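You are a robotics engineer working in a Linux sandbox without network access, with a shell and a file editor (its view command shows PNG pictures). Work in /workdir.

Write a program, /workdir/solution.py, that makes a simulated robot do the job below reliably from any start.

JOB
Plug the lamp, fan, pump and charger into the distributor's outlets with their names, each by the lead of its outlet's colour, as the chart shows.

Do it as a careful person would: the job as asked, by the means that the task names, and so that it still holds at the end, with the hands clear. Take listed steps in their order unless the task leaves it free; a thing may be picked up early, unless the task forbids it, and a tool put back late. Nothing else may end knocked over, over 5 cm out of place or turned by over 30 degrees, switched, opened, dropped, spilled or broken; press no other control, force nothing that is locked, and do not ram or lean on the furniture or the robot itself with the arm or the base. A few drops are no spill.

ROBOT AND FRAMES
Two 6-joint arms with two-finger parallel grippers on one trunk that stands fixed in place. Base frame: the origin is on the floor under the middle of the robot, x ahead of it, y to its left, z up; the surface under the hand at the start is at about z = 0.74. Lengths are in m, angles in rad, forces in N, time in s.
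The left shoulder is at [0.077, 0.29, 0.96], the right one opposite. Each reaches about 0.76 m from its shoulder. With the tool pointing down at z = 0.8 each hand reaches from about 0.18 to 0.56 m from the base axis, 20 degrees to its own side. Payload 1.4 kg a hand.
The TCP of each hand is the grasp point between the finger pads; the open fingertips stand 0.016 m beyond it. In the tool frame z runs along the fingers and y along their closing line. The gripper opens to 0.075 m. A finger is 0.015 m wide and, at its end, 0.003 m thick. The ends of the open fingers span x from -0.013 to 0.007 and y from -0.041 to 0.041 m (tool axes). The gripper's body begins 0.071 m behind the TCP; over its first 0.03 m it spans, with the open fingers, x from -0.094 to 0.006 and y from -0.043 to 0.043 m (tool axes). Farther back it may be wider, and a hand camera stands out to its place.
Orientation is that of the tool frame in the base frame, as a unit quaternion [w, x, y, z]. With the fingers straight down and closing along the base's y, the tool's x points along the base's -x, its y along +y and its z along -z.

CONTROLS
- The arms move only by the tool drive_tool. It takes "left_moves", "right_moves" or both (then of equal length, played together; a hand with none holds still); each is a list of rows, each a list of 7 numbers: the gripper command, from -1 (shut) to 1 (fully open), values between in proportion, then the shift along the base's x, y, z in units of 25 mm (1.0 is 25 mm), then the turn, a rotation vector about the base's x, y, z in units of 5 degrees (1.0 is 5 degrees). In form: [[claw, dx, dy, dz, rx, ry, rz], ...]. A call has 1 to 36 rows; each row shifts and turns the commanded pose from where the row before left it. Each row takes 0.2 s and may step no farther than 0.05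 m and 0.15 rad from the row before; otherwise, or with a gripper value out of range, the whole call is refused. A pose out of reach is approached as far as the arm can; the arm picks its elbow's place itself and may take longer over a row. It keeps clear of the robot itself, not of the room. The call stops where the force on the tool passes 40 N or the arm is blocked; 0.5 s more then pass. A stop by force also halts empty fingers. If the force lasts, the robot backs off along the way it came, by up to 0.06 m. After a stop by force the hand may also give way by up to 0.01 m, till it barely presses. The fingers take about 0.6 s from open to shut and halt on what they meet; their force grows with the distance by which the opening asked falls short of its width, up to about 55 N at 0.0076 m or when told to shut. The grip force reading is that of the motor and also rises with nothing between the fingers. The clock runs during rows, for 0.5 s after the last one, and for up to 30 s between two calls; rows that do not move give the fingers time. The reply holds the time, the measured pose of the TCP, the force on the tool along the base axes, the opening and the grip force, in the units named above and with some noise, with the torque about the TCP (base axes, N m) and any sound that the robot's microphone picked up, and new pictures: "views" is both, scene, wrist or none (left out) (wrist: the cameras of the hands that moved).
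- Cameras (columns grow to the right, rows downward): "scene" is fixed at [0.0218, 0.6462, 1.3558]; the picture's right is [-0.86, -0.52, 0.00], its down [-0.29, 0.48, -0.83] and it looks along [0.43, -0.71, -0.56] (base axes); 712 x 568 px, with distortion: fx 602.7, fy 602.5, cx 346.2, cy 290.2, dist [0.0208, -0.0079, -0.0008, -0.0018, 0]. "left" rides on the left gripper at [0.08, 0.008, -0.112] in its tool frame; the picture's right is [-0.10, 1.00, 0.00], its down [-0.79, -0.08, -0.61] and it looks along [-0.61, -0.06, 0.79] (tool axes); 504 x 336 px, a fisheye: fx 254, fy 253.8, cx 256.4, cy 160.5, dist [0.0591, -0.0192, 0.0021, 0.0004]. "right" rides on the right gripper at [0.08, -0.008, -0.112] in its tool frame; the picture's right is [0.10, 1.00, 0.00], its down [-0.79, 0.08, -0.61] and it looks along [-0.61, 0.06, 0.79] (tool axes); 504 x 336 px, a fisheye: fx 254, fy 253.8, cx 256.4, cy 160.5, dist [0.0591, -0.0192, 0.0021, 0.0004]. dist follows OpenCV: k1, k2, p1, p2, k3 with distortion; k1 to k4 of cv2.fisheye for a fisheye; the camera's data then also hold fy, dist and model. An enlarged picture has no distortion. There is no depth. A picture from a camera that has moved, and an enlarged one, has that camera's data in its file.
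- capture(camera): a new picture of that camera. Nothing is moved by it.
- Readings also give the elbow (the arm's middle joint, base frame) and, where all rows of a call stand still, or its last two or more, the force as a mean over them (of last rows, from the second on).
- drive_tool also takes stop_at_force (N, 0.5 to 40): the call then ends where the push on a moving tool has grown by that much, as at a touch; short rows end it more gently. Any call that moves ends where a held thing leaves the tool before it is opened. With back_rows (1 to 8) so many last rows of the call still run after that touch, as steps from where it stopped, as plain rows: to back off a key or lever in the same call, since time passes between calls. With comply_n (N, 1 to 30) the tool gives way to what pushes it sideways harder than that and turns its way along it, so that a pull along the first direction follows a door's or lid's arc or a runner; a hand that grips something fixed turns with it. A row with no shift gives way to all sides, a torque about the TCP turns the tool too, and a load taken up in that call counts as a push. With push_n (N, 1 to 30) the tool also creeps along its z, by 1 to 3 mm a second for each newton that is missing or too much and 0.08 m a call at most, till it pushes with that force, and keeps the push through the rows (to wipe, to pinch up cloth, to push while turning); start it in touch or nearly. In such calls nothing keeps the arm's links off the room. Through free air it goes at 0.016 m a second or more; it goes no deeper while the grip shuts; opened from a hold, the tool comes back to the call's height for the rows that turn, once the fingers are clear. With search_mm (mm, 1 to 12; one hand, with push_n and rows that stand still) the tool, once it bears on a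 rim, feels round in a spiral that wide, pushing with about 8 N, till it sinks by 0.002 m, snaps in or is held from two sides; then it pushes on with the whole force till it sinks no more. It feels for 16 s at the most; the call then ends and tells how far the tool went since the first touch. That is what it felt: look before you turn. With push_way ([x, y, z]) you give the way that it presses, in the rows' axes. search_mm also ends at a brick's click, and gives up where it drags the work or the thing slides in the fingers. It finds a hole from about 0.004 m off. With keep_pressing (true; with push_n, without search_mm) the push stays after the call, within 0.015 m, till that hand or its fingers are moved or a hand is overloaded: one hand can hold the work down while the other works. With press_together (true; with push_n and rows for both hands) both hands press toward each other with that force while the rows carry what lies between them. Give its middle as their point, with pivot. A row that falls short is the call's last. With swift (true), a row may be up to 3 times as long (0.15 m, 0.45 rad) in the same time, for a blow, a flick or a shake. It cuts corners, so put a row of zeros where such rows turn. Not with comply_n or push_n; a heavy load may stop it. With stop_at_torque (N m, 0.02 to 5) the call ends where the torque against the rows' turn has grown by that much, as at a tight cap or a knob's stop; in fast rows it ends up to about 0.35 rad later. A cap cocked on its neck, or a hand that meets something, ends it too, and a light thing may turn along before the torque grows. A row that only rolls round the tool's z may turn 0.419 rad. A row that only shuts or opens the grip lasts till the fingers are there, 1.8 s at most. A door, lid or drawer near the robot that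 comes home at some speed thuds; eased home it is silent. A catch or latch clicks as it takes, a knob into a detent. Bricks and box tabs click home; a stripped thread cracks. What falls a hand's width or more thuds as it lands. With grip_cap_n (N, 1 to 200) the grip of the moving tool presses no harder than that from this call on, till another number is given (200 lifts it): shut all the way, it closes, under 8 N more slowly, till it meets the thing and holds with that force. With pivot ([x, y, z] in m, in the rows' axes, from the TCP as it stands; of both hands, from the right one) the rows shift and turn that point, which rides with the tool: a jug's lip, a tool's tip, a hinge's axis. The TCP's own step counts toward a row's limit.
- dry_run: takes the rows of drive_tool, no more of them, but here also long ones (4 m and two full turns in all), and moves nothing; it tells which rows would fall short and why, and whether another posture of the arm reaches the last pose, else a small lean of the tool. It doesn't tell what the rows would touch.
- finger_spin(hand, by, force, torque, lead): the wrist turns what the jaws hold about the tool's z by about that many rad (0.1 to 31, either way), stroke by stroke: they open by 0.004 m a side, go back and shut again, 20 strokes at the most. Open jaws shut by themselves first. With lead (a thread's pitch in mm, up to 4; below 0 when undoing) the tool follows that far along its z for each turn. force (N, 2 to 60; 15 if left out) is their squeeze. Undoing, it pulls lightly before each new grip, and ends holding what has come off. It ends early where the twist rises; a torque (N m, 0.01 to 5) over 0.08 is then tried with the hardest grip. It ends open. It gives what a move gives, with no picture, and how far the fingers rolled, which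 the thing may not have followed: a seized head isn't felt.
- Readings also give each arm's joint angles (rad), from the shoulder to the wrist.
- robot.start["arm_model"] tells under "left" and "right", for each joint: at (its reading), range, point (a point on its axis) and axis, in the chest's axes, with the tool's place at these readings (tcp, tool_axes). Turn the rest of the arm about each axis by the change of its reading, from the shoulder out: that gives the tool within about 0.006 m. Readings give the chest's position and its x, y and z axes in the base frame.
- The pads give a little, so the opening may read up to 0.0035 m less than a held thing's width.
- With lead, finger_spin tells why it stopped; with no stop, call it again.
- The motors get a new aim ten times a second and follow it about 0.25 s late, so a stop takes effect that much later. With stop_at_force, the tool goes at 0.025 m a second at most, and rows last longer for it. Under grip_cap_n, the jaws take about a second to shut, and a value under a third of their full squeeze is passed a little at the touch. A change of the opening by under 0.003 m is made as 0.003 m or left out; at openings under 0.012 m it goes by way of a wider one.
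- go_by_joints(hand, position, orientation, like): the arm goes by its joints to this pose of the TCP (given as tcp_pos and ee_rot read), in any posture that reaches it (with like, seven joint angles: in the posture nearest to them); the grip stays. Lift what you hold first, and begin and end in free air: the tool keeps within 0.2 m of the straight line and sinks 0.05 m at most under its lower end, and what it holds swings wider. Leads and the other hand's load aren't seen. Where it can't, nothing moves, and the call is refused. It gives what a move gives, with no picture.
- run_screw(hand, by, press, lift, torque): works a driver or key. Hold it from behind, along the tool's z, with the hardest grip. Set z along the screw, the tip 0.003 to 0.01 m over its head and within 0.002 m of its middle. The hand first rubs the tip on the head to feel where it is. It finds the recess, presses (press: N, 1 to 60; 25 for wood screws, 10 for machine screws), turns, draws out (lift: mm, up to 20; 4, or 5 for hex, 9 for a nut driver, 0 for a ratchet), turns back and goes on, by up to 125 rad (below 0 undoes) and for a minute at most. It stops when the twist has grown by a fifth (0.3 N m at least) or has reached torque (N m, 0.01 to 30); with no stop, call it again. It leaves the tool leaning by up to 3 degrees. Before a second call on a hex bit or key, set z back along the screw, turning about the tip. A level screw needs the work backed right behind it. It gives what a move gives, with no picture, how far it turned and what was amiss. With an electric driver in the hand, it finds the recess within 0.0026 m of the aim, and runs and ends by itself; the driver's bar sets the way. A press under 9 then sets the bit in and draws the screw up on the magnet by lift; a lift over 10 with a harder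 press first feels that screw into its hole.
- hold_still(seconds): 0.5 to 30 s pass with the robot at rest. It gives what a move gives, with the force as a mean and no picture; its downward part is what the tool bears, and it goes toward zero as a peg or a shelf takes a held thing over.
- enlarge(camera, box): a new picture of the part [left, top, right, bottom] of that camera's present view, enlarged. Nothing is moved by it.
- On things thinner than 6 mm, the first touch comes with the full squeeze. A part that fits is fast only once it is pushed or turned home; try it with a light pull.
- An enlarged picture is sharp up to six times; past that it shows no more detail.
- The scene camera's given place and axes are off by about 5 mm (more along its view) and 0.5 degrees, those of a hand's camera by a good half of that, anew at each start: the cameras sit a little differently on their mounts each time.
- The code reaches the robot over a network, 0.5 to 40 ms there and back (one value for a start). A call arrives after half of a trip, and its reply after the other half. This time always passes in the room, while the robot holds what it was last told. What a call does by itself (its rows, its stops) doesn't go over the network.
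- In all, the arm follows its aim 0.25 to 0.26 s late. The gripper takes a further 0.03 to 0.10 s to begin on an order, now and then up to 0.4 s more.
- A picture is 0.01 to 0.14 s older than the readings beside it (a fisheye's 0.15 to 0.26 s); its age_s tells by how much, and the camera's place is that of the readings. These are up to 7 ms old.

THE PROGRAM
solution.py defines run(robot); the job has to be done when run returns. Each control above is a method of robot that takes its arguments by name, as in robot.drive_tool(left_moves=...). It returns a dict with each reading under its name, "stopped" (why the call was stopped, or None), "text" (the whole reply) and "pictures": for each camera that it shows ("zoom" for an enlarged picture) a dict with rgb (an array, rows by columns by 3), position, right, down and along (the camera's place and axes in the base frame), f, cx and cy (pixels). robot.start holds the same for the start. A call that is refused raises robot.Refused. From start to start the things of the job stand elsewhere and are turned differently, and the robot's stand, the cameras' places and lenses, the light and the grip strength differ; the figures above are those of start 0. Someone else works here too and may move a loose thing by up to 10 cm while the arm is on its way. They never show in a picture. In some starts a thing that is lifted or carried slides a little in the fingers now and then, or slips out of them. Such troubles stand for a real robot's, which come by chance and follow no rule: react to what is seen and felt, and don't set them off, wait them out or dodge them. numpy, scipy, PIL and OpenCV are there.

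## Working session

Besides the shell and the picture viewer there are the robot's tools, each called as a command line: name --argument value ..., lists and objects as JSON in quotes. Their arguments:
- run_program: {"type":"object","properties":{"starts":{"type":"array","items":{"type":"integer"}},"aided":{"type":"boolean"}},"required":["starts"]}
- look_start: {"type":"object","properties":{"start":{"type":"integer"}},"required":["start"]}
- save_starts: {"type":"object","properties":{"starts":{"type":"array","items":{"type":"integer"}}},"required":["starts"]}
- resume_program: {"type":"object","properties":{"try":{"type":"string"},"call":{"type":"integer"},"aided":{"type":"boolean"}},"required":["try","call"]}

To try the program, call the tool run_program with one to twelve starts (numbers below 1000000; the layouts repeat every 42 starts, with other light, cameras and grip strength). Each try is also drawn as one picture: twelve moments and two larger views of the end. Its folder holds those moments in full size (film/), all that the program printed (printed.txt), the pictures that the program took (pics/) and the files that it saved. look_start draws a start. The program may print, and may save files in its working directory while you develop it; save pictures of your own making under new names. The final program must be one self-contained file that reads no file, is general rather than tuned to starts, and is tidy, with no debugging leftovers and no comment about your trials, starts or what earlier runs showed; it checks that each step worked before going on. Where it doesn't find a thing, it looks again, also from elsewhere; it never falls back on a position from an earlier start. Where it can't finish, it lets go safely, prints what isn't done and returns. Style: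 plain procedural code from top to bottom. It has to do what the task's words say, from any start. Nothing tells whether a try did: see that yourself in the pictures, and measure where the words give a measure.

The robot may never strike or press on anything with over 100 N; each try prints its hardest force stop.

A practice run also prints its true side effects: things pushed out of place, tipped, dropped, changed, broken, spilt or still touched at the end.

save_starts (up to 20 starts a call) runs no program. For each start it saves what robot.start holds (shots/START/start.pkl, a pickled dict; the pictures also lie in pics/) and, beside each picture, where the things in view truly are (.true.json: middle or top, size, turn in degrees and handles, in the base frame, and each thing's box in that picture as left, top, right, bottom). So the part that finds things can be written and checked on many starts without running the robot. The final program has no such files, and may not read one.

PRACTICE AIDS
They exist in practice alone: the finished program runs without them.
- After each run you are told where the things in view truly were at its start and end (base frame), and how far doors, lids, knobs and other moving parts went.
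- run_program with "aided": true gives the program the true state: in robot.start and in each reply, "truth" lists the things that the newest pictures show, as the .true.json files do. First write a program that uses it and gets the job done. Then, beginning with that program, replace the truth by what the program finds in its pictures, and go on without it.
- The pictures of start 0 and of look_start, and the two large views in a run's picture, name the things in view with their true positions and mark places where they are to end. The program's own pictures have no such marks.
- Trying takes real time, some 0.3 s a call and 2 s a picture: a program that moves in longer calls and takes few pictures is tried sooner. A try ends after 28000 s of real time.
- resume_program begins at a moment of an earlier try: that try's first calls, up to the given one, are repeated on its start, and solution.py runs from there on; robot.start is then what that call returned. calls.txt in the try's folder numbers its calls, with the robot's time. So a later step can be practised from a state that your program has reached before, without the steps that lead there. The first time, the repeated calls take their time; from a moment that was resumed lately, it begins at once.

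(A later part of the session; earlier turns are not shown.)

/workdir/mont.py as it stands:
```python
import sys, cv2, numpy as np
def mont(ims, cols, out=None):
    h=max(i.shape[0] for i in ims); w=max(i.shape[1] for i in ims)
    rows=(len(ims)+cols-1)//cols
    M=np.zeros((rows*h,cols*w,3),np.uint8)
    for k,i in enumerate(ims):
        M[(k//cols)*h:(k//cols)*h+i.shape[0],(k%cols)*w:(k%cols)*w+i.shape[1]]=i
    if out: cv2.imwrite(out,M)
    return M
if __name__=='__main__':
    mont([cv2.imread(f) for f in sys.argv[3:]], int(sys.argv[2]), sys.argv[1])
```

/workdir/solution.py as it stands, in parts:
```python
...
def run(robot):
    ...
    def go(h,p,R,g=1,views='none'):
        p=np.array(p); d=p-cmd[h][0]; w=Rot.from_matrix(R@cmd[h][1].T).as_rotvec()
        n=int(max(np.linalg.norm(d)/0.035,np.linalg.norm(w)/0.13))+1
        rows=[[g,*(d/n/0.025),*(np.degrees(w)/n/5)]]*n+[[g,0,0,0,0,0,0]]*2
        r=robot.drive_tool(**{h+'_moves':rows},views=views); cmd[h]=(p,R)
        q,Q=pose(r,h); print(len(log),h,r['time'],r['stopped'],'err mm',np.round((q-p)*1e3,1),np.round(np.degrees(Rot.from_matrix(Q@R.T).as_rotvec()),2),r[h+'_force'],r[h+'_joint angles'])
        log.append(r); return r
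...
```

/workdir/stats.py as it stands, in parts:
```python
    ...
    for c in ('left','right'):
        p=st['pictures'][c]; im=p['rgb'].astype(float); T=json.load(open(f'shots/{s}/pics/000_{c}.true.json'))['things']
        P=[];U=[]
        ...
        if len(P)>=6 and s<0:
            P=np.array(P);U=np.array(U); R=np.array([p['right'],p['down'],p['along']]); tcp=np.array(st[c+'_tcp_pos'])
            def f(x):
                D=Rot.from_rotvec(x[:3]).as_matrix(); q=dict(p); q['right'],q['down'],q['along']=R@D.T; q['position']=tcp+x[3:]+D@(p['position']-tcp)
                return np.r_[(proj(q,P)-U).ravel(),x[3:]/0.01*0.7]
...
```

View /workdir/v/a.png

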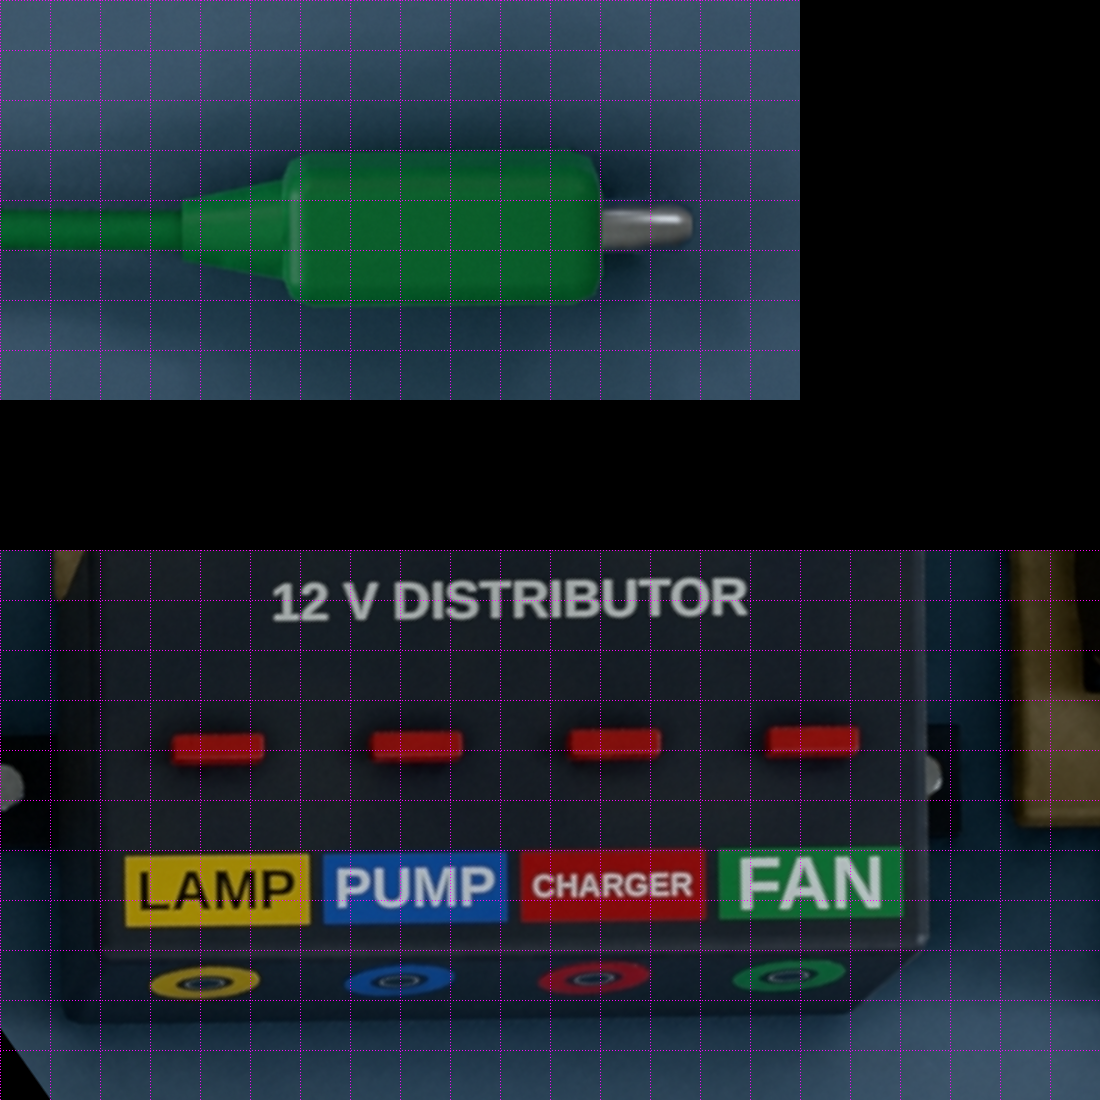

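```bash
cd /workdir; cat > loc.py <<'E'
import numpy as np, cv2, pickle
from scipy.spatial.transform import Rotation as Rot
from scipy.ndimage import map_coordinates
from mont import mont
def frame(R,p):
    T=np.eye(4); T[:3,:3]=R; T[:3,3]=p; return T
def inv(T): return frame(T[:3,:3].T,-T[:3,:3].T@T[:3,3])
def app(T,P): return P@T[:3,:3].T+T[:3,3]
def camT(p): 
    return frame(Rot.from_matrix(np.array([p['right'],p['down'],p['along']]).T).as_matrix(),p['position'])
def toolT(r,h):
    q=r[h+'_ee_rot']; return frame(Rot.from_quat([q[1],q[2],q[3],q[0]]).as_matrix(),r[h+'_tcp_pos'])
def pix(p,q):
    d=p.get('dist')
    if p.get('model')=='fisheye':
        r=np.hypot(q[...,0],q[...,1])+1e-9; th=np.arctan2(r,q[...,2]); t2=th*th; s=th*(1+t2*(d[0]+t2*(d[1]+t2*(d[2]+t2*d[3]))))/r
        x=q[...,0]*s; y=q[...,1]*s
    else:
        z=np.maximum(q[...,2],1e-4); x=q[...,0]/z; y=q[...,1]/z
        if d is not None:
            r2=np.minimum(x*x+y*y,1.5); k=1+d[0]*r2+d[1]*r2*r2+d[4]*r2**3
            x,y=x*k+2*d[2]*x*y+d[3]*(r2+2*x*x), y*k+d[2]*(r2+2*y*y)+2*d[3]*x*y
    return np.stack([p['f']*x+p['cx'],p.get('fy',p['f'])*y+p['cy']],-1)
def twist(x,c):
    R=Rot.from_rotvec(x[:3]).as_matrix(); return frame(R,c-R@c+x[3:])
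def ramp(v,a,b): return np.clip((v-a)/(b-a),0,1)
def classes(rgb):
    im=cv2.GaussianBlur(rgb.astype(np.float32),(0,0),0.7)+8
    a=np.log(im[...,0]/im[...,1]); b=np.log(im[...,2]/im[...,1]); lo=im.min(2)
    return np.stack([ramp(b,-0.5,-0.9)*ramp(a,-0.3,-0.1)*ramp(a,0.4,0.3), ramp(b,0.38,0.55)*ramp(a,-0.5,-0.9)*ramp(im[...,2],50,80), ramp(a,0.35,0.7)*ramp(b,-0.55,-0.35), ramp(b,-0.1,-0.4)*ramp(a,-0.4,-0.9), ramp(lo,50,110)*ramp(np.hypot(a,b),0.3,0.18)],-1)
PAR=dict(zs=0.044,zt=0.062,ztd=0.062,rr=0.011,rm=0.0035,lx=0.012,lw=0.037,ld=0.014,wx=0.016,ww=0.048,wd=0.017,y0=0.286,y1=0.168,y2=-0.168,y3=-0.286,xd=0.0,zsd=0.044,xm=0.0,xr=0.0)
OY=[0.06,0.02,-0.02,-0.06]
def edges(m):
    P=[];N=[];T=[];K=[]
    def rect(c,w,d,k):
        for t in np.linspace(-0.4,0.4,7):
            for s in (-1,1): P.append(c+[s*d/2,t*w,0]);N.append([-s,0,0]);T.append([0,1,0]);K.append(k)
        for t in np.linspace(-0.25,0.25,3):
            for s in (-1,1): P.append(c+[t*d,s*w/2,0]);N.append([0,-s,0]);T.append([1,0,0]);K.append(k)
    def circ(c,r,k,n):
        for a in np.arange(n)*2*np.pi/n:
            u=np.array([0,np.cos(a),np.sin(a)]);P.append(c+r*u);N.append(-u);T.append([0,-np.sin(a),np.cos(a)]);K.append(k)
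    for k,y in enumerate(OY):
        rect(np.array([m['lx'],y,m['zt']]),m['lw'],m['ld'],k); circ(np.array([m['xr'],y,m['zs']]),m['rr'],k,20); circ(np.array([m['xm'],y,m['zs']]),m['rm'],5,12)
        rect(np.array([m['wx'],m[f'y{k}'],m['ztd']]),m['ww'],m['wd'],4); circ(np.array([m['xd'],m[f'y{k}'],m['zsd']]),m['rm'],5,12)
    return np.array(P),np.array(N,float),np.array(T,float),np.array(K)
W=np.array([[.5,.5,0],[0,0,1],[1,0,0],[0,1,0],[.33,.34,.33],[.33,.34,.33]])
def samp(im,uv): return cv2.remap(im,uv[...,0].astype(np.float32),uv[...,1].astype(np.float32),cv2.INTER_LINEAR)
def find_edges(p,Tc,E,rng):
    P,N,T,K=E; Ti=inv(Tc); u=pix(p,app(Ti,P)); t=pix(p,app(Ti,P+T*1e-3))-u; i=pix(p,app(Ti,P+N*1e-3))-u
    n=np.stack([t[:,1],-t[:,0]],1); n/=np.linalg.norm(n,axis=1,keepdims=True)+1e-12; sc=(n*i).sum(1); n*=np.sign(sc)[:,None]; sc=abs(sc)
    s=np.arange(-rng-2,rng+2.01,0.5); im=p['rgb'].astype(np.float32); tt=np.stack([-n[:,1],n[:,0]],1)
    prof=sum(samp(im,u[:,None]+s[None,:,None]*n[:,None]+k*tt[:,None]) for k in (-1,0,1))/3
    v=(prof*W[K][:,None]).sum(2)
    g=v[:,6:-2]-v[:,2:-6]; ridge=v[:,4:-4]-np.maximum(v[:,8:],v[:,:-8]); g=np.where((K==5)[:,None],ridge,g); ss=s[4:-4]
    out=v[:,:-8]
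    j=np.argmax((g*np.exp(-0.5*(ss/rng)**2))[:,1:-1],1)+1; r=np.arange(len(j)); a,b,c=g[r,j-1],g[r,j],g[r,j+1]
    off=ss[j]+0.5*np.clip(0.5*(a-c)/np.minimum(a-2*b+c,-1e-6),-1,1)
    h,w=im.shape[:2]
    ok=(u[:,0]>4)&(u[:,0]<w-5)&(u[:,1]>4)&(u[:,1]<h-5)&(b>=a)&(b>=c)&(sc>0.25)&np.where(K==5,(b>6)&(sc>1.3),(b>18)&(out[r,j]<0.62*v[r,j+8]))
    return u+off[:,None]*n,n,ok
def refine(p,Tc,E,ranges,pivot):
    T0=Tc; x=np.zeros(6)
    for rng in ranges:
        f,n,ok=find_edges(p,twist(x,pivot)@T0,E,rng)
        res=lambda x:((pix(p,app(inv(twist(x,pivot)@T0),E[0][ok]))-f[ok])*n[ok]).sum(1)
        for it in range(4):
            r=res(x); J=np.stack([(res(x+1e-5*e)-r)/1e-5 for e in np.eye(6)],1); w=1/(1+(r/max(0.5,rng/4))**2)**2
            Pr=np.diag(1/np.array([.05]*3+[.01]*3)**2); H=J.T@(J*w[:,None])+Pr; x=x-np.linalg.solve(H,J.T@(w*r)+Pr@x)
    return twist(x,pivot)@T0,int((abs(r)<1).sum()),np.sqrt(np.diag(np.linalg.inv(H)))
def coarse(p,Tc,E,pivot,sig,rs):
    P,N,T,K=E; s=(K<5)&(np.arange(len(K))%3==0); Pin=(P+N*0.002)[s]; Pout=(P-N*0.005)[s]; K=K[s]
    C=classes(p['rgb']); h,w=C.shape[:2]; Ti=inv(Tc)
    def score(X,M):
        R=Rot.from_rotvec(X[:,:3]).as_matrix(); o=0
        for Q,sg in ((Pin,1),(Pout,-1)):
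            q=np.einsum('nji,nkj->nki',R,Q[None]-pivot-X[:,None,3:])+pivot
            uv=np.rint(pix(p,app(Ti,q))).astype(int); o=o+sg*M[np.clip(uv[...,1],0,h-1),np.clip(uv[...,0],0,w-1),K[None]]
        return np.maximum(o,0).sum(1)-0.5*((X/sig)**2).sum(1)
    X=rs.normal(size=(12000,6))*sig; 
    for it,bl in enumerate((2,1.5,1,1,0.7,0.5)):
        M=cv2.GaussianBlur(C,(0,0),bl); M[[0,-1]]=0; M[:,[0,-1]]=0; sc=score(X,M); el=X[np.argsort(-sc)[:30]]
        X=np.r_[el,el[rs.integers(30,size=2500)]+rs.normal(size=(2500,6))*sig*0.25*0.7**it]
    return twist(el[0],pivot)@Tc,sc.max()
def draw(p,Tc,E,k=2):
    im=cv2.resize(p['rgb'][...,::-1],None,fx=k,fy=k); u=pix(p,app(inv(Tc),E[0]))
    for a in u: 
        if abs(a).max()<3000: cv2.circle(im,(int((a[0]+.5)*k),int((a[1]+.5)*k)),1,(255,0,255),-1)
    return im
E
cat > cal1.py <<'E'
from loc import *
import time
rs=np.random.default_rng(0); E=edges(PAR); data=[]; ims=[]
for s,y in ((0,0.013),(9,0.013),(13,-0.087)):
    L=pickle.load(open(f'runs/005_start{s}/log.pkl','rb')); S=inv(frame(np.eye(3),[0.483,y,0.74]))
    for i,r in enumerate(L):
        for c,p in r['pictures'].items():
            if c in('left','right') and i>0:
                t=time.time(); Tt=S@toolT(r,c); T0=S@camT(p)
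                T,sc=coarse(p,T0,E,Tt[:3,3],np.array([.05]*3+[.005]*3),rs); T,n,sd=refine(p,T,E,(4,3,2),Tt[:3,3])
                D=T@inv(T0); 
                print(s,i,c,round(sc),n,np.round(np.degrees(Rot.from_matrix(D[:3,:3]).as_rotvec()),1),np.round((app(D,Tt[:3,3])-Tt[:3,3])*1e3,1),round(time.time()-t,1))
                z=L[i+1]['pictures'].get('zoom') if i+1<len(L) else None
                data.append(dict(s=s,i=i,c=c,p=p,z=z,T=T,S=S,Tt=Tt,n=n,q=r[c+'_joint angles'],model=L[0]['arm_model'][c]))
pickle.dump(data,open('cal1.pkl','wb'))
E
python3 cal1.py
```

```text
0 10 left 57 155 [ 2.9 -4.2 -3.6] [-3.6  2.9  5.2] 0.6
0 12 left 41 122 [ 3.  -4.  -3.5] [ 1.4 -2.   6.3] 0.5
0 14 left 36 106 [ 2.9 -1.2 -3. ] [-1.2  1.  14.4] 0.5
0 16 left 46 120 [ 2.3 -2.7 -3.1] [-3.7 -1.  12.6] 0.5
0 18 left 47 109 [ 2.3 -5.9 -2.3] [-7.  -2.4  9.5] 0.5
0 20 left 40 103 [ 2.1 -6.4 -3. ] [-2.6  2.3  7.9] 0.5
0 21 left 37 90 [ 2.1 -4.3 -3.8] [-4.1  0.7  6.9] 0.5
0 22 left 4 21 [ 1.3 -3.3 -4.6] [4.2 0.1 9.2] 0.5
0 23 left 22 65 [ 1.9 -2.6 -3.7] [ 9.3 -4.  10.9] 0.5
0 24 left 13 32 [ 3.7 -2.5 -3.8] [3.1 3.4 8.6] 0.5
0 26 right 58 158 [-0.1 -0.7  0.2] [ 1.8  0.9 -2.1] 0.5
0 28 right 49 126 [-0.7 -0.4 -0.1] [0.  0.9 5.2] 0.5
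0 30 right 44 104 [-1.   1.2  0.2] [ 2.1 -3.5  5.5] 0.5
0 32 right 60 135 [-1.8  0.6 -0.3] [ 0.7 -5.1  5. ] 0.5
0 34 right 55 129 [-2.   1.8 -0.5] [ 2.4 -5.3  4.6] 0.5
0 36 right 48 117 [-1.4 -0.7 -0. ] [ 0.2 -2.9  4. ] 0.5
0 37 right 46 110 [-1.  -0.8  0.7] [-1.  -5.6  2.2] 0.5
0 38 right 7 36 [ 0.7 -0.6  0.9] [3.5 2.5 2. ] 0.5
0 39 right 25 59 [-1.  -1.3 -0.3] [0.7 3.8 1.9] 0.5
0 40 right 20 55 [-0.4 -1.4  0.1] [1.6 5.9 1.1] 0.5
9 10 left 56 161 [-1.4 -1.4  1.9] [-3.1  4.2  3. ] 0.5
9 12 left 44 127 [-1.8 -1.7  1.5] [ 0.7 -0.   4.8] 0.5
9 14 left 39 98 [-0.6  0.1  2. ] [-2.6  6.1 11.4] 0.5
9 16 left 45 114 [-0.2  2.   2.2] [-2.6  8.3 12.9] 0.5
9 18 left 44 99 [-0.3 -0.6  2.3] [-4.   8.4  8.2] 0.5
9 20 left 41 103 [-0.6 -0.5  2.2] [-4.9  8.1  7.7] 0.5
9 21 left 38 94 [-0.2 -1.7  2. ] [-4.4  7.6  7.3] 0.5
9 22 left 7 11 [-0.8 -1.7  2.5] [ 1.6 -0.3  3.4] 0.5
9 23 left 18 39 [ 0.2 -0.4  2.8] [ 2.1 -2.7  2.7] 0.5
9 24 left 13 25 [-2.  -0.6  2.5] [ 3.7 -5.   1.6] 0.5
9 26 right 59 154 [ 0.  -2.6 -0.1] [-2.8  3.4 -0.1] 0.5
9 28 right 52 127 [-0.1 -1.3 -0.2] [0.8 5.1 4.4] 0.5
9 30 right 48 108 [-0.3 -0.  -0. ] [2.2 2.8 5.5] 0.5
9 32 right 58 136 [-0.9 -0.2 -0.6] [1.  2.5 4.5] 0.5
9 34 right 54 131 [-0.6 -0.6 -0.3] [-0.9  2.9  3.8] 0.5
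9 36 right 52 132 [-0.  -1.8  0.2] [-0.9  3.1  3.8] 0.5
9 37 right 46 112 [-0.4 -1.7  0.3] [-0.3  1.2  2.7] 0.5
9 38 right 8 28 [ 1.3 -0.4  1.2] [3.6 4.1 1.3] 0.5
9 39 right 21 49 [-0.4 -3.   0.1] [-1.8  3.6 -0.9] 0.5
9 40 right 17 54 [-0.2 -1.9  0.2] [2.9 7.  1.5] 0.5
13 10 left 46 142 [-0.3 -1.2 -0.3] [ 2.1  1.7 -2. ] 0.5
13 12 left 30 83 [ 0.1 -1.6  0.2] [-0.6 -2.3  3.1] 0.5
13 14 left 43 112 [ 0.2 -2.  -0.3] [2.9 2.1 2.1] 0.5
13 16 left 38 99 [1.3 0.2 0.5] [-0.4  8.9  7.6] 0.5
13 18 left 45 99 [1.4 2.5 0.7] [-1.6  8.3  9.8] 0.5
13 20 left 25 49 [1.4 2.  1. ] [-0.2  2.3 10.5] 0.5
13 21 left 49 128 [ 0.9 -0.9 -0.1] [-1.2  5.4  4.2] 0.5
13 22 left 0 0 [0. 0. 0.] [ 0.1 -0.  -0.1] 0.6
13 23 left 18 33 [ 0.5 -0.4  0.3] [ 7.  -4.5  1.1] 0.5
13 24 left 11 18 [ 0.2 -1.1  0.7] [-1.1 -6.9  4. ] 0.5
13 26 right 46 136 [ 2.8 -4.1  1.2] [3.9 7.4 3. ] 0.5
13 28 right 51 129 [ 2.4 -2.1  1.8] [ 6.8  7.4 11. ] 0.5
13 30 right 47 120 [ 2.8 -2.   1.3] [ 1.9  8.7 10.8] 0.5
13 32 right 40 105 [ 3.2 -2.1  1.3] [-0.6  9.3  8.5] 0.5
13 34 right 39 111 [ 2.9 -1.3  1.2] [-0.6 10.8  9.5] 0.5
13 36 right 42 116 [ 2.9 -3.7  2. ] [-2.7 12.1 11.1] 0.5
13 37 right 32 103 [ 2.8 -3.3  1. ] [0.  8.9 5.9] 0.5
13 38 right 17 57 [ 3.9 -2.2  2.5] [ 2.5 10.3  4.6] 0.5
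13 39 right 27 82 [ 4.5 -2.5  2.7] [-0.   7.6  3.7] 0.4
13 40 right 20 79 [ 1.3 -5.6  1.3] [3.6 9.  3.8] 0.4
```

```bash
cd /workdir; cat > cal2.py <<'E'
from loc import *
from scipy.optimize import least_squares
from scipy.sparse import lil_matrix
data=[d for d in pickle.load(open('cal1.pkl','rb')) if d['n']>80]
views=[]
for d in data:
    v=[(d['p'],np.eye(4))]
    if d['z'] is not None: v.append((d['z'],inv(camT(d['p']))@camT(d['z'])))
    views.append(dict(T=d['T'],v=v,d=d))
for s,y in ((0,0.013),(9,0.013),(13,-0.087)):
    L=pickle.load(open(f'runs/005_start{s}/log.pkl','rb')); S=inv(frame(np.eye(3),[0.483,y,0.74])); z=[L[i]['pictures']['zoom'] for i in (6,7,8)]
    T,sc=coarse(z[1],S@camT(z[1]),edges(PAR),np.zeros(3),np.array([.01]*3+[.008]*3),np.random.default_rng(0))
    views.append(dict(T=T,v=[(p,inv(camT(z[1]))@camT(p)) for p in z],d=None,s=s,L=L))
keys=[k for k in PAR if k not in('xm','zs')]; m=dict(PAR)
for rng in (5,4,3,2,2,2):
    E=edges(m); obs=[[find_edges(p,V['T']@M,E,rng*(1 if p.get('model')=='fisheye' else 1.6)) for p,M in V['v']] for V in views]
    def res(x):
        mm=dict(m); mm.update(zip(keys,x[:len(keys)])); P=edges(mm)[0]; o=[]
        for k,V in enumerate(views):
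            T=twist(x[len(keys)+6*k:][:6],np.zeros(3))@V['T']
            o.append(np.concatenate([((pix(p,app(inv(T@M),P[ok]))-f[ok])*n[ok]).sum(1) for (p,M),(f,n,ok) in zip(V['v'],obs[k])]))
        return o
    x0=np.r_[[m[k] for k in keys],np.zeros(6*len(views))]; x=x0.copy(); nk=len(keys)
    for it in range(6):
        r0=res(x); r=np.concatenate(r0); J=np.zeros((len(r),len(x))); idx=np.repeat(np.arange(len(views)),[len(a) for a in r0])
        for j in range(nk): e=np.zeros(len(x)); e[j]=1e-6; J[:,j]=(np.concatenate(res(x+e))-r)/1e-6
        for j in range(6): e=np.zeros(len(x)); e[nk+j::6]=1e-6; J[np.arange(len(r)),nk+6*idx+j]=(np.concatenate(res(x+e))-r)/1e-6
        w=1/(1+(r/max(0.4,rng/4))**2); x=x-np.linalg.solve(J.T@(J*w[:,None])+np.eye(len(x))*1e3,J.T@(w*r))
    m.update(zip(keys,x[:nk]))
    for k,V in enumerate(views): V['T']=twist(x[nk+6*k:][:6],np.zeros(3))@V['T']
    print(rng,len(r),np.median(abs(r)).round(3),{k:round(float(v)*1e3,2) for k,v in m.items()})
pickle.dump((m,views),open('cal2.pkl','wb'))
for V in views:
    d=V['d']
    if d: D=V['T']@inv(d['S']@camT(d['p'])); t=d['Tt'][:3,3]; print(d['s'],d['i'],d['c'],np.round(np.degrees(Rot.from_matrix(D[:3,:3]).as_rotvec()),1),np.round((app(D,t)-t)*1e3,1),np.round(d['q'],2))
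E
python3 cal2.py
```

```text
5 10059 0.23 {'zs': 44.0, 'zt': 60.44, 'ztd': 60.23, 'rr': 11.1, 'rm': 3.46, 'lx': 14.13, 'lw': 37.24, 'ld': 14.33, 'wx': 18.29, 'ww': 50.35, 'wd': 18.7, 'y0': 290.15, 'y1': 170.07, 'y2': -170.0, 'y3': -289.96, 'xd': -0.17, 'zsd': 44.03, 'xm': 0.0, 'xr': 0.02}
4 10009 0.208 {'zs': 44.0, 'zt': 60.41, 'ztd': 60.21, 'rr': 11.12, 'rm': 3.55, 'lx': 14.2, 'lw': 37.26, 'ld': 14.35, 'wx': 18.3, 'ww': 50.35, 'wd': 18.69, 'y0': 289.97, 'y1': 169.99, 'y2': -170.01, 'y3': -289.95, 'xd': -0.08, 'zsd': 43.96, 'xm': 0.0, 'xr': 0.03}
3 9700 0.192 {'zs': 44.0, 'zt': 60.41, 'ztd': 60.18, 'rr': 11.13, 'rm': 3.55, 'lx': 14.21, 'lw': 37.28, 'ld': 14.38, 'wx': 18.34, 'ww': 50.36, 'wd': 18.69, 'y0': 290.05, 'y1': 170.0, 'y2': -170.03, 'y3': -289.98, 'xd': -0.07, 'zsd': 43.93, 'xm': 0.0, 'xr': 0.04}
2 9098 0.169 {'zs': 44.0, 'zt': 60.41, 'ztd': 60.14, 'rr': 11.12, 'rm': 3.56, 'lx': 14.24, 'lw': 37.28, 'ld': 14.38, 'wx': 18.38, 'ww': 50.36, 'wd': 18.7, 'y0': 290.06, 'y1': 170.01, 'y2': -170.05, 'y3': -290.03, 'xd': -0.03, 'zsd': 43.91, 'xm': 0.0, 'xr': 0.05}
2 9097 0.167 {'zs': 44.0, 'zt': 60.41, 'ztd': 60.13, 'rr': 11.12, 'rm': 3.56, 'lx': 14.24, 'lw': 37.28, 'ld': 14.38, 'wx': 18.4, 'ww': 50.36, 'wd': 18.7, 'y0': 290.11, 'y1': 170.02, 'y2': -170.06, 'y3': -290.01, 'xd': -0.05, 'zsd': 43.92, 'xm': 0.0, 'xr': 0.05}
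2 9100 0.167 {'zs': 44.0, 'zt': 60.41, 'ztd': 60.13, 'rr': 11.12, 'rm': 3.56, 'lx': 14.24, 'lw': 37.28, 'ld': 14.38, 'wx': 18.39, 'ww': 50.35, 'wd': 18.7, 'y0': 290.09, 'y1': 170.01, 'y2': -170.06, 'y3': -290.04, 'xd': -0.04, 'zsd': 43.91, 'xm': 0.0, 'xr': 0.05}
0 10 left [ 3.6 -3.4 -2.8] [-7.8  1.9 12. ] [0.14 0.3  0.   1.68 1.16 1.56 0.15]
0 12 left [ 3.5 -2.8 -2.7] [-4.9  2.2 12.4] [0.13 0.5  0.   1.84 0.63 1.6  0.14]
0 14 left [ 3.1 -2.8 -2.5] [-4.1  0.7 12.8] [0.4  0.63 0.   1.7  0.64 1.64 0.4 ]
0 16 left [ 2.4 -3.9 -2.8] [-4.2 -1.4 10.1] [0.68 0.91 0.   1.21 0.89 1.68 0.67]
0 18 left [ 2.4 -4.2 -2.5] [-6.5 -2.5 11. ] [0.79 0.92 0.   1.19 0.78 1.82 0.76]
0 20 left [ 2.9 -3.8 -1.9] [-3.4  1.  13.4] [0.53 0.48 0.   1.9  0.42 1.58 0.01]
0 21 left [ 2.5 -3.4 -3.7] [-3.8  0.3 10.3] [0.5  0.48 0.   1.73 0.95 1.58 1.02]
0 26 right [-0.9 -0.1 -0.3] [-2.  -1.5  7.1] [0.25 0.38 0.   1.5  1.24 1.59 0.13]
0 28 right [-0.7  0.1 -0.3] [-2.  -1.6  7.1] [0.23 0.55 0.   1.69 0.72 1.63 0.11]
0 30 right [-1.3  0.  -0.2] [-0.8 -4.3  6.1] [0.48 0.72 0.   1.48 0.77 1.68 0.35]
0 32 right [-1.8  0.  -0.3] [ 0.1 -5.4  4.5] [0.72 1.12 0.   0.74 1.14 1.71 0.59]
0 34 right [-1.9  0.1 -0.3] [ 0.6 -5.9  3.1] [0.82 1.17 0.   0.65 1.08 1.85 0.67]
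0 36 right [-1.4  0.  -0.3] [-0.3 -3.5  5.4] [ 0.6   0.56  0.    1.71  0.52  1.62 -0.05]
0 37 right [-1.7  0.  -0. ] [-1.4 -3.1  5.4] [0.56 0.6  0.   1.45 1.1  1.6  0.97]
9 10 left [-0.7  0.5  2.7] [-3.9  3.7 13.2] [0.14 0.3  0.   1.67 1.17 1.56 0.14]
9 12 left [-1.1  0.6  2.4] [-4.5  3.8 12.4] [0.14 0.51 0.   1.82 0.64 1.59 0.14]
9 14 left [-0.5  1.2  2.5] [-3.8  5.6 13. ] [0.41 0.64 0.   1.7  0.64 1.64 0.4 ]
9 16 left [-0.   1.1  2.5] [-2.9  7.7 11.2] [0.68 0.92 0.   1.18 0.9  1.68 0.67]
9 18 left [-0.3  0.8  2. ] [-4.   8.5  9.5] [0.8  0.94 0.   1.16 0.8  1.82 0.77]
9 20 left [-0.4  1.9  2.4] [-3.8  8.4 12.1] [0.54 0.48 0.   1.9  0.42 1.59 0.02]
9 21 left [-0.1  0.3  2.4] [-2.3  6.6 11.9] [0.5  0.48 0.   1.73 0.94 1.58 1.03]
9 26 right [-0.4 -1.3 -0.5] [-2.5  2.7  5.9] [0.28 0.4  0.   1.48 1.25 1.58 0.16]
9 28 right [-0.3 -1.2 -0.4] [-1.4  2.9  6.8] [0.26 0.56 0.   1.67 0.73 1.63 0.14]
9 30 right [-0.5 -1.2 -0.4] [-0.7  1.9  5.7] [0.49 0.74 0.   1.45 0.79 1.67 0.37]
9 32 right [-0.8 -1.  -0.4] [-0.   1.8  3.8] [0.73 1.18 0.   0.62 1.22 1.7  0.61]
9 34 right [-0.8 -0.9 -0.3] [-1.2  2.7  2.8] [0.83 1.28 0.   0.44 1.19 1.83 0.69]
9 36 right [-0.5 -0.9 -0.5] [-1.9  3.4  6.3] [ 0.62  0.58  0.    1.67  0.55  1.62 -0.02]
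9 37 right [-1.  -0.9 -0.1] [0.3 3.  5.1] [0.58 0.62 0.   1.43 1.1  1.58 0.99]
13 10 left [ 0.1 -0.6  0.4] [-3.8  4.8  5.5] [0.14 0.3  0.   1.68 1.16 1.56 0.14]
13 12 left [0.3 0.9 0.5] [-3.6  3.6  9.6] [0.13 0.5  0.   1.83 0.64 1.59 0.13]
13 14 left [0.7 0.3 0.6] [-3.2  6.1  8.5] [0.4  0.64 0.   1.7  0.64 1.63 0.39]
13 16 left [1.3 0.3 0.6] [-1.3  8.8  7.6] [0.67 0.92 0.   1.2  0.89 1.67 0.66]
13 18 left [1.3 0.3 0.5] [-2.4  8.3  6.1] [0.79 0.92 0.   1.18 0.78 1.81 0.76]
13 21 left [ 1.  -0.3  0.3] [-3.7  5.9  7.7] [0.5  0.48 0.   1.73 0.95 1.57 1.02]
13 26 right [ 2.5 -3.9  1. ] [1.3 6.3 6.1] [0.14 0.3  0.   1.67 1.17 1.57 0.14]
13 28 right [ 2.3 -3.6  1.6] [ 3.8  6.3 10.4] [0.14 0.5  0.   1.83 0.64 1.59 0.13]
13 30 right [ 2.8 -2.4  1.4] [1.7 8.2 9.9] [0.4  0.64 0.   1.7  0.64 1.64 0.39]
13 32 right [ 3.3 -1.6  1.6] [-0.5  8.4  8.7] [0.67 0.91 0.   1.2  0.89 1.68 0.66]
13 34 right [ 2.9 -1.   1.7] [-2.2 10.4  9.8] [0.79 0.93 0.   1.17 0.79 1.81 0.76]
13 36 right [ 2.7 -2.1  1.8] [-1.1 12.4 13.1] [0.54 0.48 0.   1.89 0.42 1.58 0.01]
13 37 right [ 3.1 -2.9  1.2] [0.4 8.  7.1] [0.5  0.48 0.   1.73 0.94 1.57 1.02]
13 39 right [ 3.  -3.   0.7] [-5.6 13.9  6. ] [ 0.38  0.09  0.    2.28  0.76  1.57 -1.19]
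```

```bash
cd /workdir; cat > cal3.py <<'E'
from loc import *
from scipy.optimize import least_squares
m,views=pickle.load(open('cal2.pkl','rb'))
J6=[0,1,3,4,5,6]
def chain(M,q):
    T=np.eye(4); ax=[];pt=[]
    for j in J6:
        a=np.array(M['axis'][j]);a=a/np.linalg.norm(a);p=np.array(M['point'][j])+[0,0,0.96]; ax.append(T[:3,:3]@a);pt.append(app(T,p))
        T=T@twist(np.r_[a*(q[j]-M['at'][j]),0,0,0],p)
    return T@frame(np.array(M['tool_axes']).T,np.array(M['tcp'])+[0,0,0.96]),np.array(ax),np.array(pt)
for s in (0,9,13):
  for c in ('left','right'):
    V=[v for v in views if v['d'] and v['d']['s']==s and v['d']['c']==c]
    rows=[];ys=[]
    for v in V:
        d=v['d']; T,ax,pt=chain(d['model'],d['q']); Tt=inv(d['S'])@d['Tt']; t=Tt[:3,3]
        D=inv(d['S'])@v['T']@inv(camT(d['p'])); y=np.r_[Rot.from_matrix(D[:3,:3]).as_rotvec(),app(D,t)-t]
        Jj=np.r_[ax.T,np.cross(ax,t-pt).T]; R=Tt[:3,:3]
        Jt=np.block([[R,0*R],[0*R,R]]); Jb=np.r_[np.zeros((3,3)),np.eye(3)]
        rows.append(np.c_[Jj,Jt,Jb]); ys.append(y)
        if s==0: print('   fk err',np.round((T[:3,3]-t)*1e3,1),'joint-space',np.round(np.degrees(np.linalg.solve(Jj,y+[0,0,0,0,0,-0.008])),1),'tool',np.round(np.degrees(R.T@y[:3]),1))
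    w=np.tile([1/0.003]*3+[1/0.001]*3,len(V)); A=np.concatenate(rows); y=np.concatenate(ys); pr=1/np.r_[[0.03]*6,[0.005]*3,[0.003]*3,[0.01]*3]
    x=np.linalg.solve(A.T@(A*w[:,None]**2)+np.diag(pr**2),A.T@(y*w**2)); r=(y-A@x).reshape(-1,6)
    print(s,c,'joints',np.degrees(x[:6]).round(1),'mount',np.degrees(x[6:9]).round(1),(x[9:12]*1e3).round(1),'base',(x[12:]*1e3).round(1))
    print(np.c_[np.degrees(r[:,:3]),r[:,3:]*1e3].round(1).T)
E
python3 cal3.py
```

```text
   fk err [ 0.   0.4 -0.3] joint-space [ 2.1 -4.5  4.3 -2.7  4.  -0.7] tool [-3.5 -3.4  2.8]
   fk err [0.6 0.1 0.4] joint-space [ 1.6 -3.3  4.  -3.   3.5 -1.8] tool [-2.9 -2.8  3.3]
   fk err [ 0.2 -0.4  0.4] joint-space [ 1.9 -2.4  2.8 -1.9  3.8 -1.3] tool [-2.6 -2.9  3.1]
   fk err [ 0.1 -0.1 -0. ] joint-space [ 2.1 -2.4  3.8 -3.1  4.2 -1.4] tool [-1.9 -3.9  3.2]
   fk err [-0.2  0.1  0. ] joint-space [ 2.3 -2.4  4.2 -3.4  4.5 -1.4] tool [-1.4 -4.2  3.2]
   fk err [-0.3 -0.1  0.3] joint-space [ 2.1 -2.5  2.9 -2.2  4.2 -1.4] tool [-3.5 -1.9  3.3]
   fk err [ 0.2  0.1 -0.2] joint-space [ 2.2 -2.2  2.  -1.6  3.8 -1.5] tool [-0.4 -4.3  3.6]
0 left joints [ 0.4  0.1 -0.6 -1.1  3.4 -2.8] mount [-0.1 -0.6  0.1] [ 2.4 -1.9 -1.6] base [-12.   -2.7   9.6]
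[[ 0.3 -0.3 -0.   0.1  0.1  0.2 -0.2]
 [-0.7 -0.2  0.5  0.  -0.2  0.2 -0. ]
 [ 0.5 -0.   0.1 -0.1 -0.3  0.  -0.3]
 [-1.7  0.8  0.4  0.6 -1.2  0.5  0.5]
 [-2.  -1.3 -0.   0.8  0.9  0.4  1.2]
 [ 0.8  0.4  1.1 -1.4 -2.   0.7  0.5]]
   fk err [-0.3  0.3 -0.1] joint-space [ 0.2 -0.4  0.7 -0.2  0.9  0.5] tool [0.9 0.  0.3]
   fk err [-0.1 -0.5 -0.3] joint-space [ 0.1 -0.1  0.4 -0.   0.8  0.3] tool [0.8 0.2 0.1]
   fk err [-0.   0.1 -0.4] joint-space [-0.   0.2  0.2  0.2  1.1  0. ] tool [ 1.3  0.2 -0. ]
   fk err [ 0.1  0.2 -0.4] joint-space [-0.   0.8 -0.8  1.2  1.3  0.1] tool [ 1.8  0.3 -0.1]
   fk err [-0.1 -0.  -0. ] joint-space [-0.1  1.4 -1.7  1.8  1.2 -0.1] tool [ 1.9  0.3 -0.4]
   fk err [ 0.4  0.1 -0. ] joint-space [ 0.1  0.4 -0.1  0.5  1.2  0. ] tool [ 1.1  0.8 -0.1]
   fk err [-0.1  0.7  0.1] joint-space [ 0.3  0.4 -0.   0.6  1.4  0.4] tool [ 1.6 -0.7  0. ]
0 right joints [-0.8  0.9 -0.8  1.1  0.5 -0.7] mount [ 0.3 -0.7 -0. ] [-0.7 -0.7 -1.1] base [-3.1  4.6  7.6]
[[ 0.1  0.3  0.1 -0.3 -0.3 -0.3 -0.1]
 [-0.4 -0.2 -0.1  0.2  0.4  0.1 -0.3]
 [-0.2 -0.  -0.  -0.1  0.1  0.   0.1]
 [ 0.1  0.9  0.6 -0.1 -0.3 -0.4 -0.7]
 [ 0.8  1.7 -0.5 -0.6 -0.8 -0.4 -0.1]
 [-0.3  1.1  0.6  0.1 -0.8  0.1 -0.7]]
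9 left joints [-0.4  0.4  0.1  0.7 -0.3  2.1] mount [ 0.4 -0.3 -0.1] [ 0.3  0.7 -3.2] base [ 0.1  3.5 11.8]
[[-0.2 -0.2  0.1  0.2  0.2  0.4 -0.2]
 [-0.5 -0.4  0.3  0.2  0.   0.4 -0.4]
 [ 0.2 -0.   0.1  0.  -0.2  0.2 -0.2]
 [-0.3  0.5  0.5 -0.1 -1.4  0.7  0.2]
 [-0.7 -1.1 -0.6  0.3  0.6  1.   0.7]
 [-0.1  0.3  1.  -0.2 -1.   0.9 -0.9]]
9 right joints [-0.8  1.  -1.  -0.   0.4 -0.5] mount [ 0.2 -0.7 -0. ] [-1.  2. -1.] base [-8.5  5.5  6.9]
[[ 0.1  0.4  0.1 -0.2 -0.2 -0.3 -0.1]
 [-0.4 -0.2 -0.2  0.1  0.2  0.2 -0. ]
 [-0.3 -0.  -0.  -0.1  0.2  0.   0.2]
 [-0.8  0.8  0.4  0.7 -0.6 -0.4 -0.2]
 [-0.   1.1 -0.6 -0.5  0.5 -0.1 -0.4]
 [-0.4  1.   0.6 -0.2 -1.3  0.4 -0. ]]
13 left joints [-0.3 -0.2  0.6  0.6  0.2  0.1] mount [-0.1 -0.6 -0. ] [-0.6  1.9 -2.2] base [ 0.8 -0.2  6.4]
[[-0.3 -0.1  0.   0.4  0.4 -0.1]
 [-0.9  0.6  0.   0.3  0.3 -0.6]
 [-0.   0.   0.1  0.2  0.  -0.1]
 [-0.1  1.2  0.4  0.1 -1.4 -0.3]
 [ 0.3 -1.3 -0.3  1.4  0.5 -0.5]
 [-2.3  2.2  0.9  0.1 -0.9  0.1]]
13 right joints [-0.6 -0.  -0.1 -3.4 -1.9 -1.8] mount [-0.  -0.1 -0.1] [-4.9  1.9  0.2] base [-17.2   0.7   7.6]
[[ 0.1  0.3  0.  -0.1 -0.3 -0.1 -0.2 -0.2]
 [-0.5 -0.2  0.2  0.1  0.3  0.4 -0.6 -0.4]
 [-0.2  0.2 -0.1  0.2  0.2  0.1  0.1 -0.4]
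 [-0.8  1.1  0.4 -0.  -0.4 -0.2  0.3 -0.5]
 [ 0.9  1.7 -0.  -2.5 -1.4  0.4  0.6  0.4]
 [ 0.4  1.3  0.7 -0.7 -1.7  0.9 -0.8  0.2]]
```

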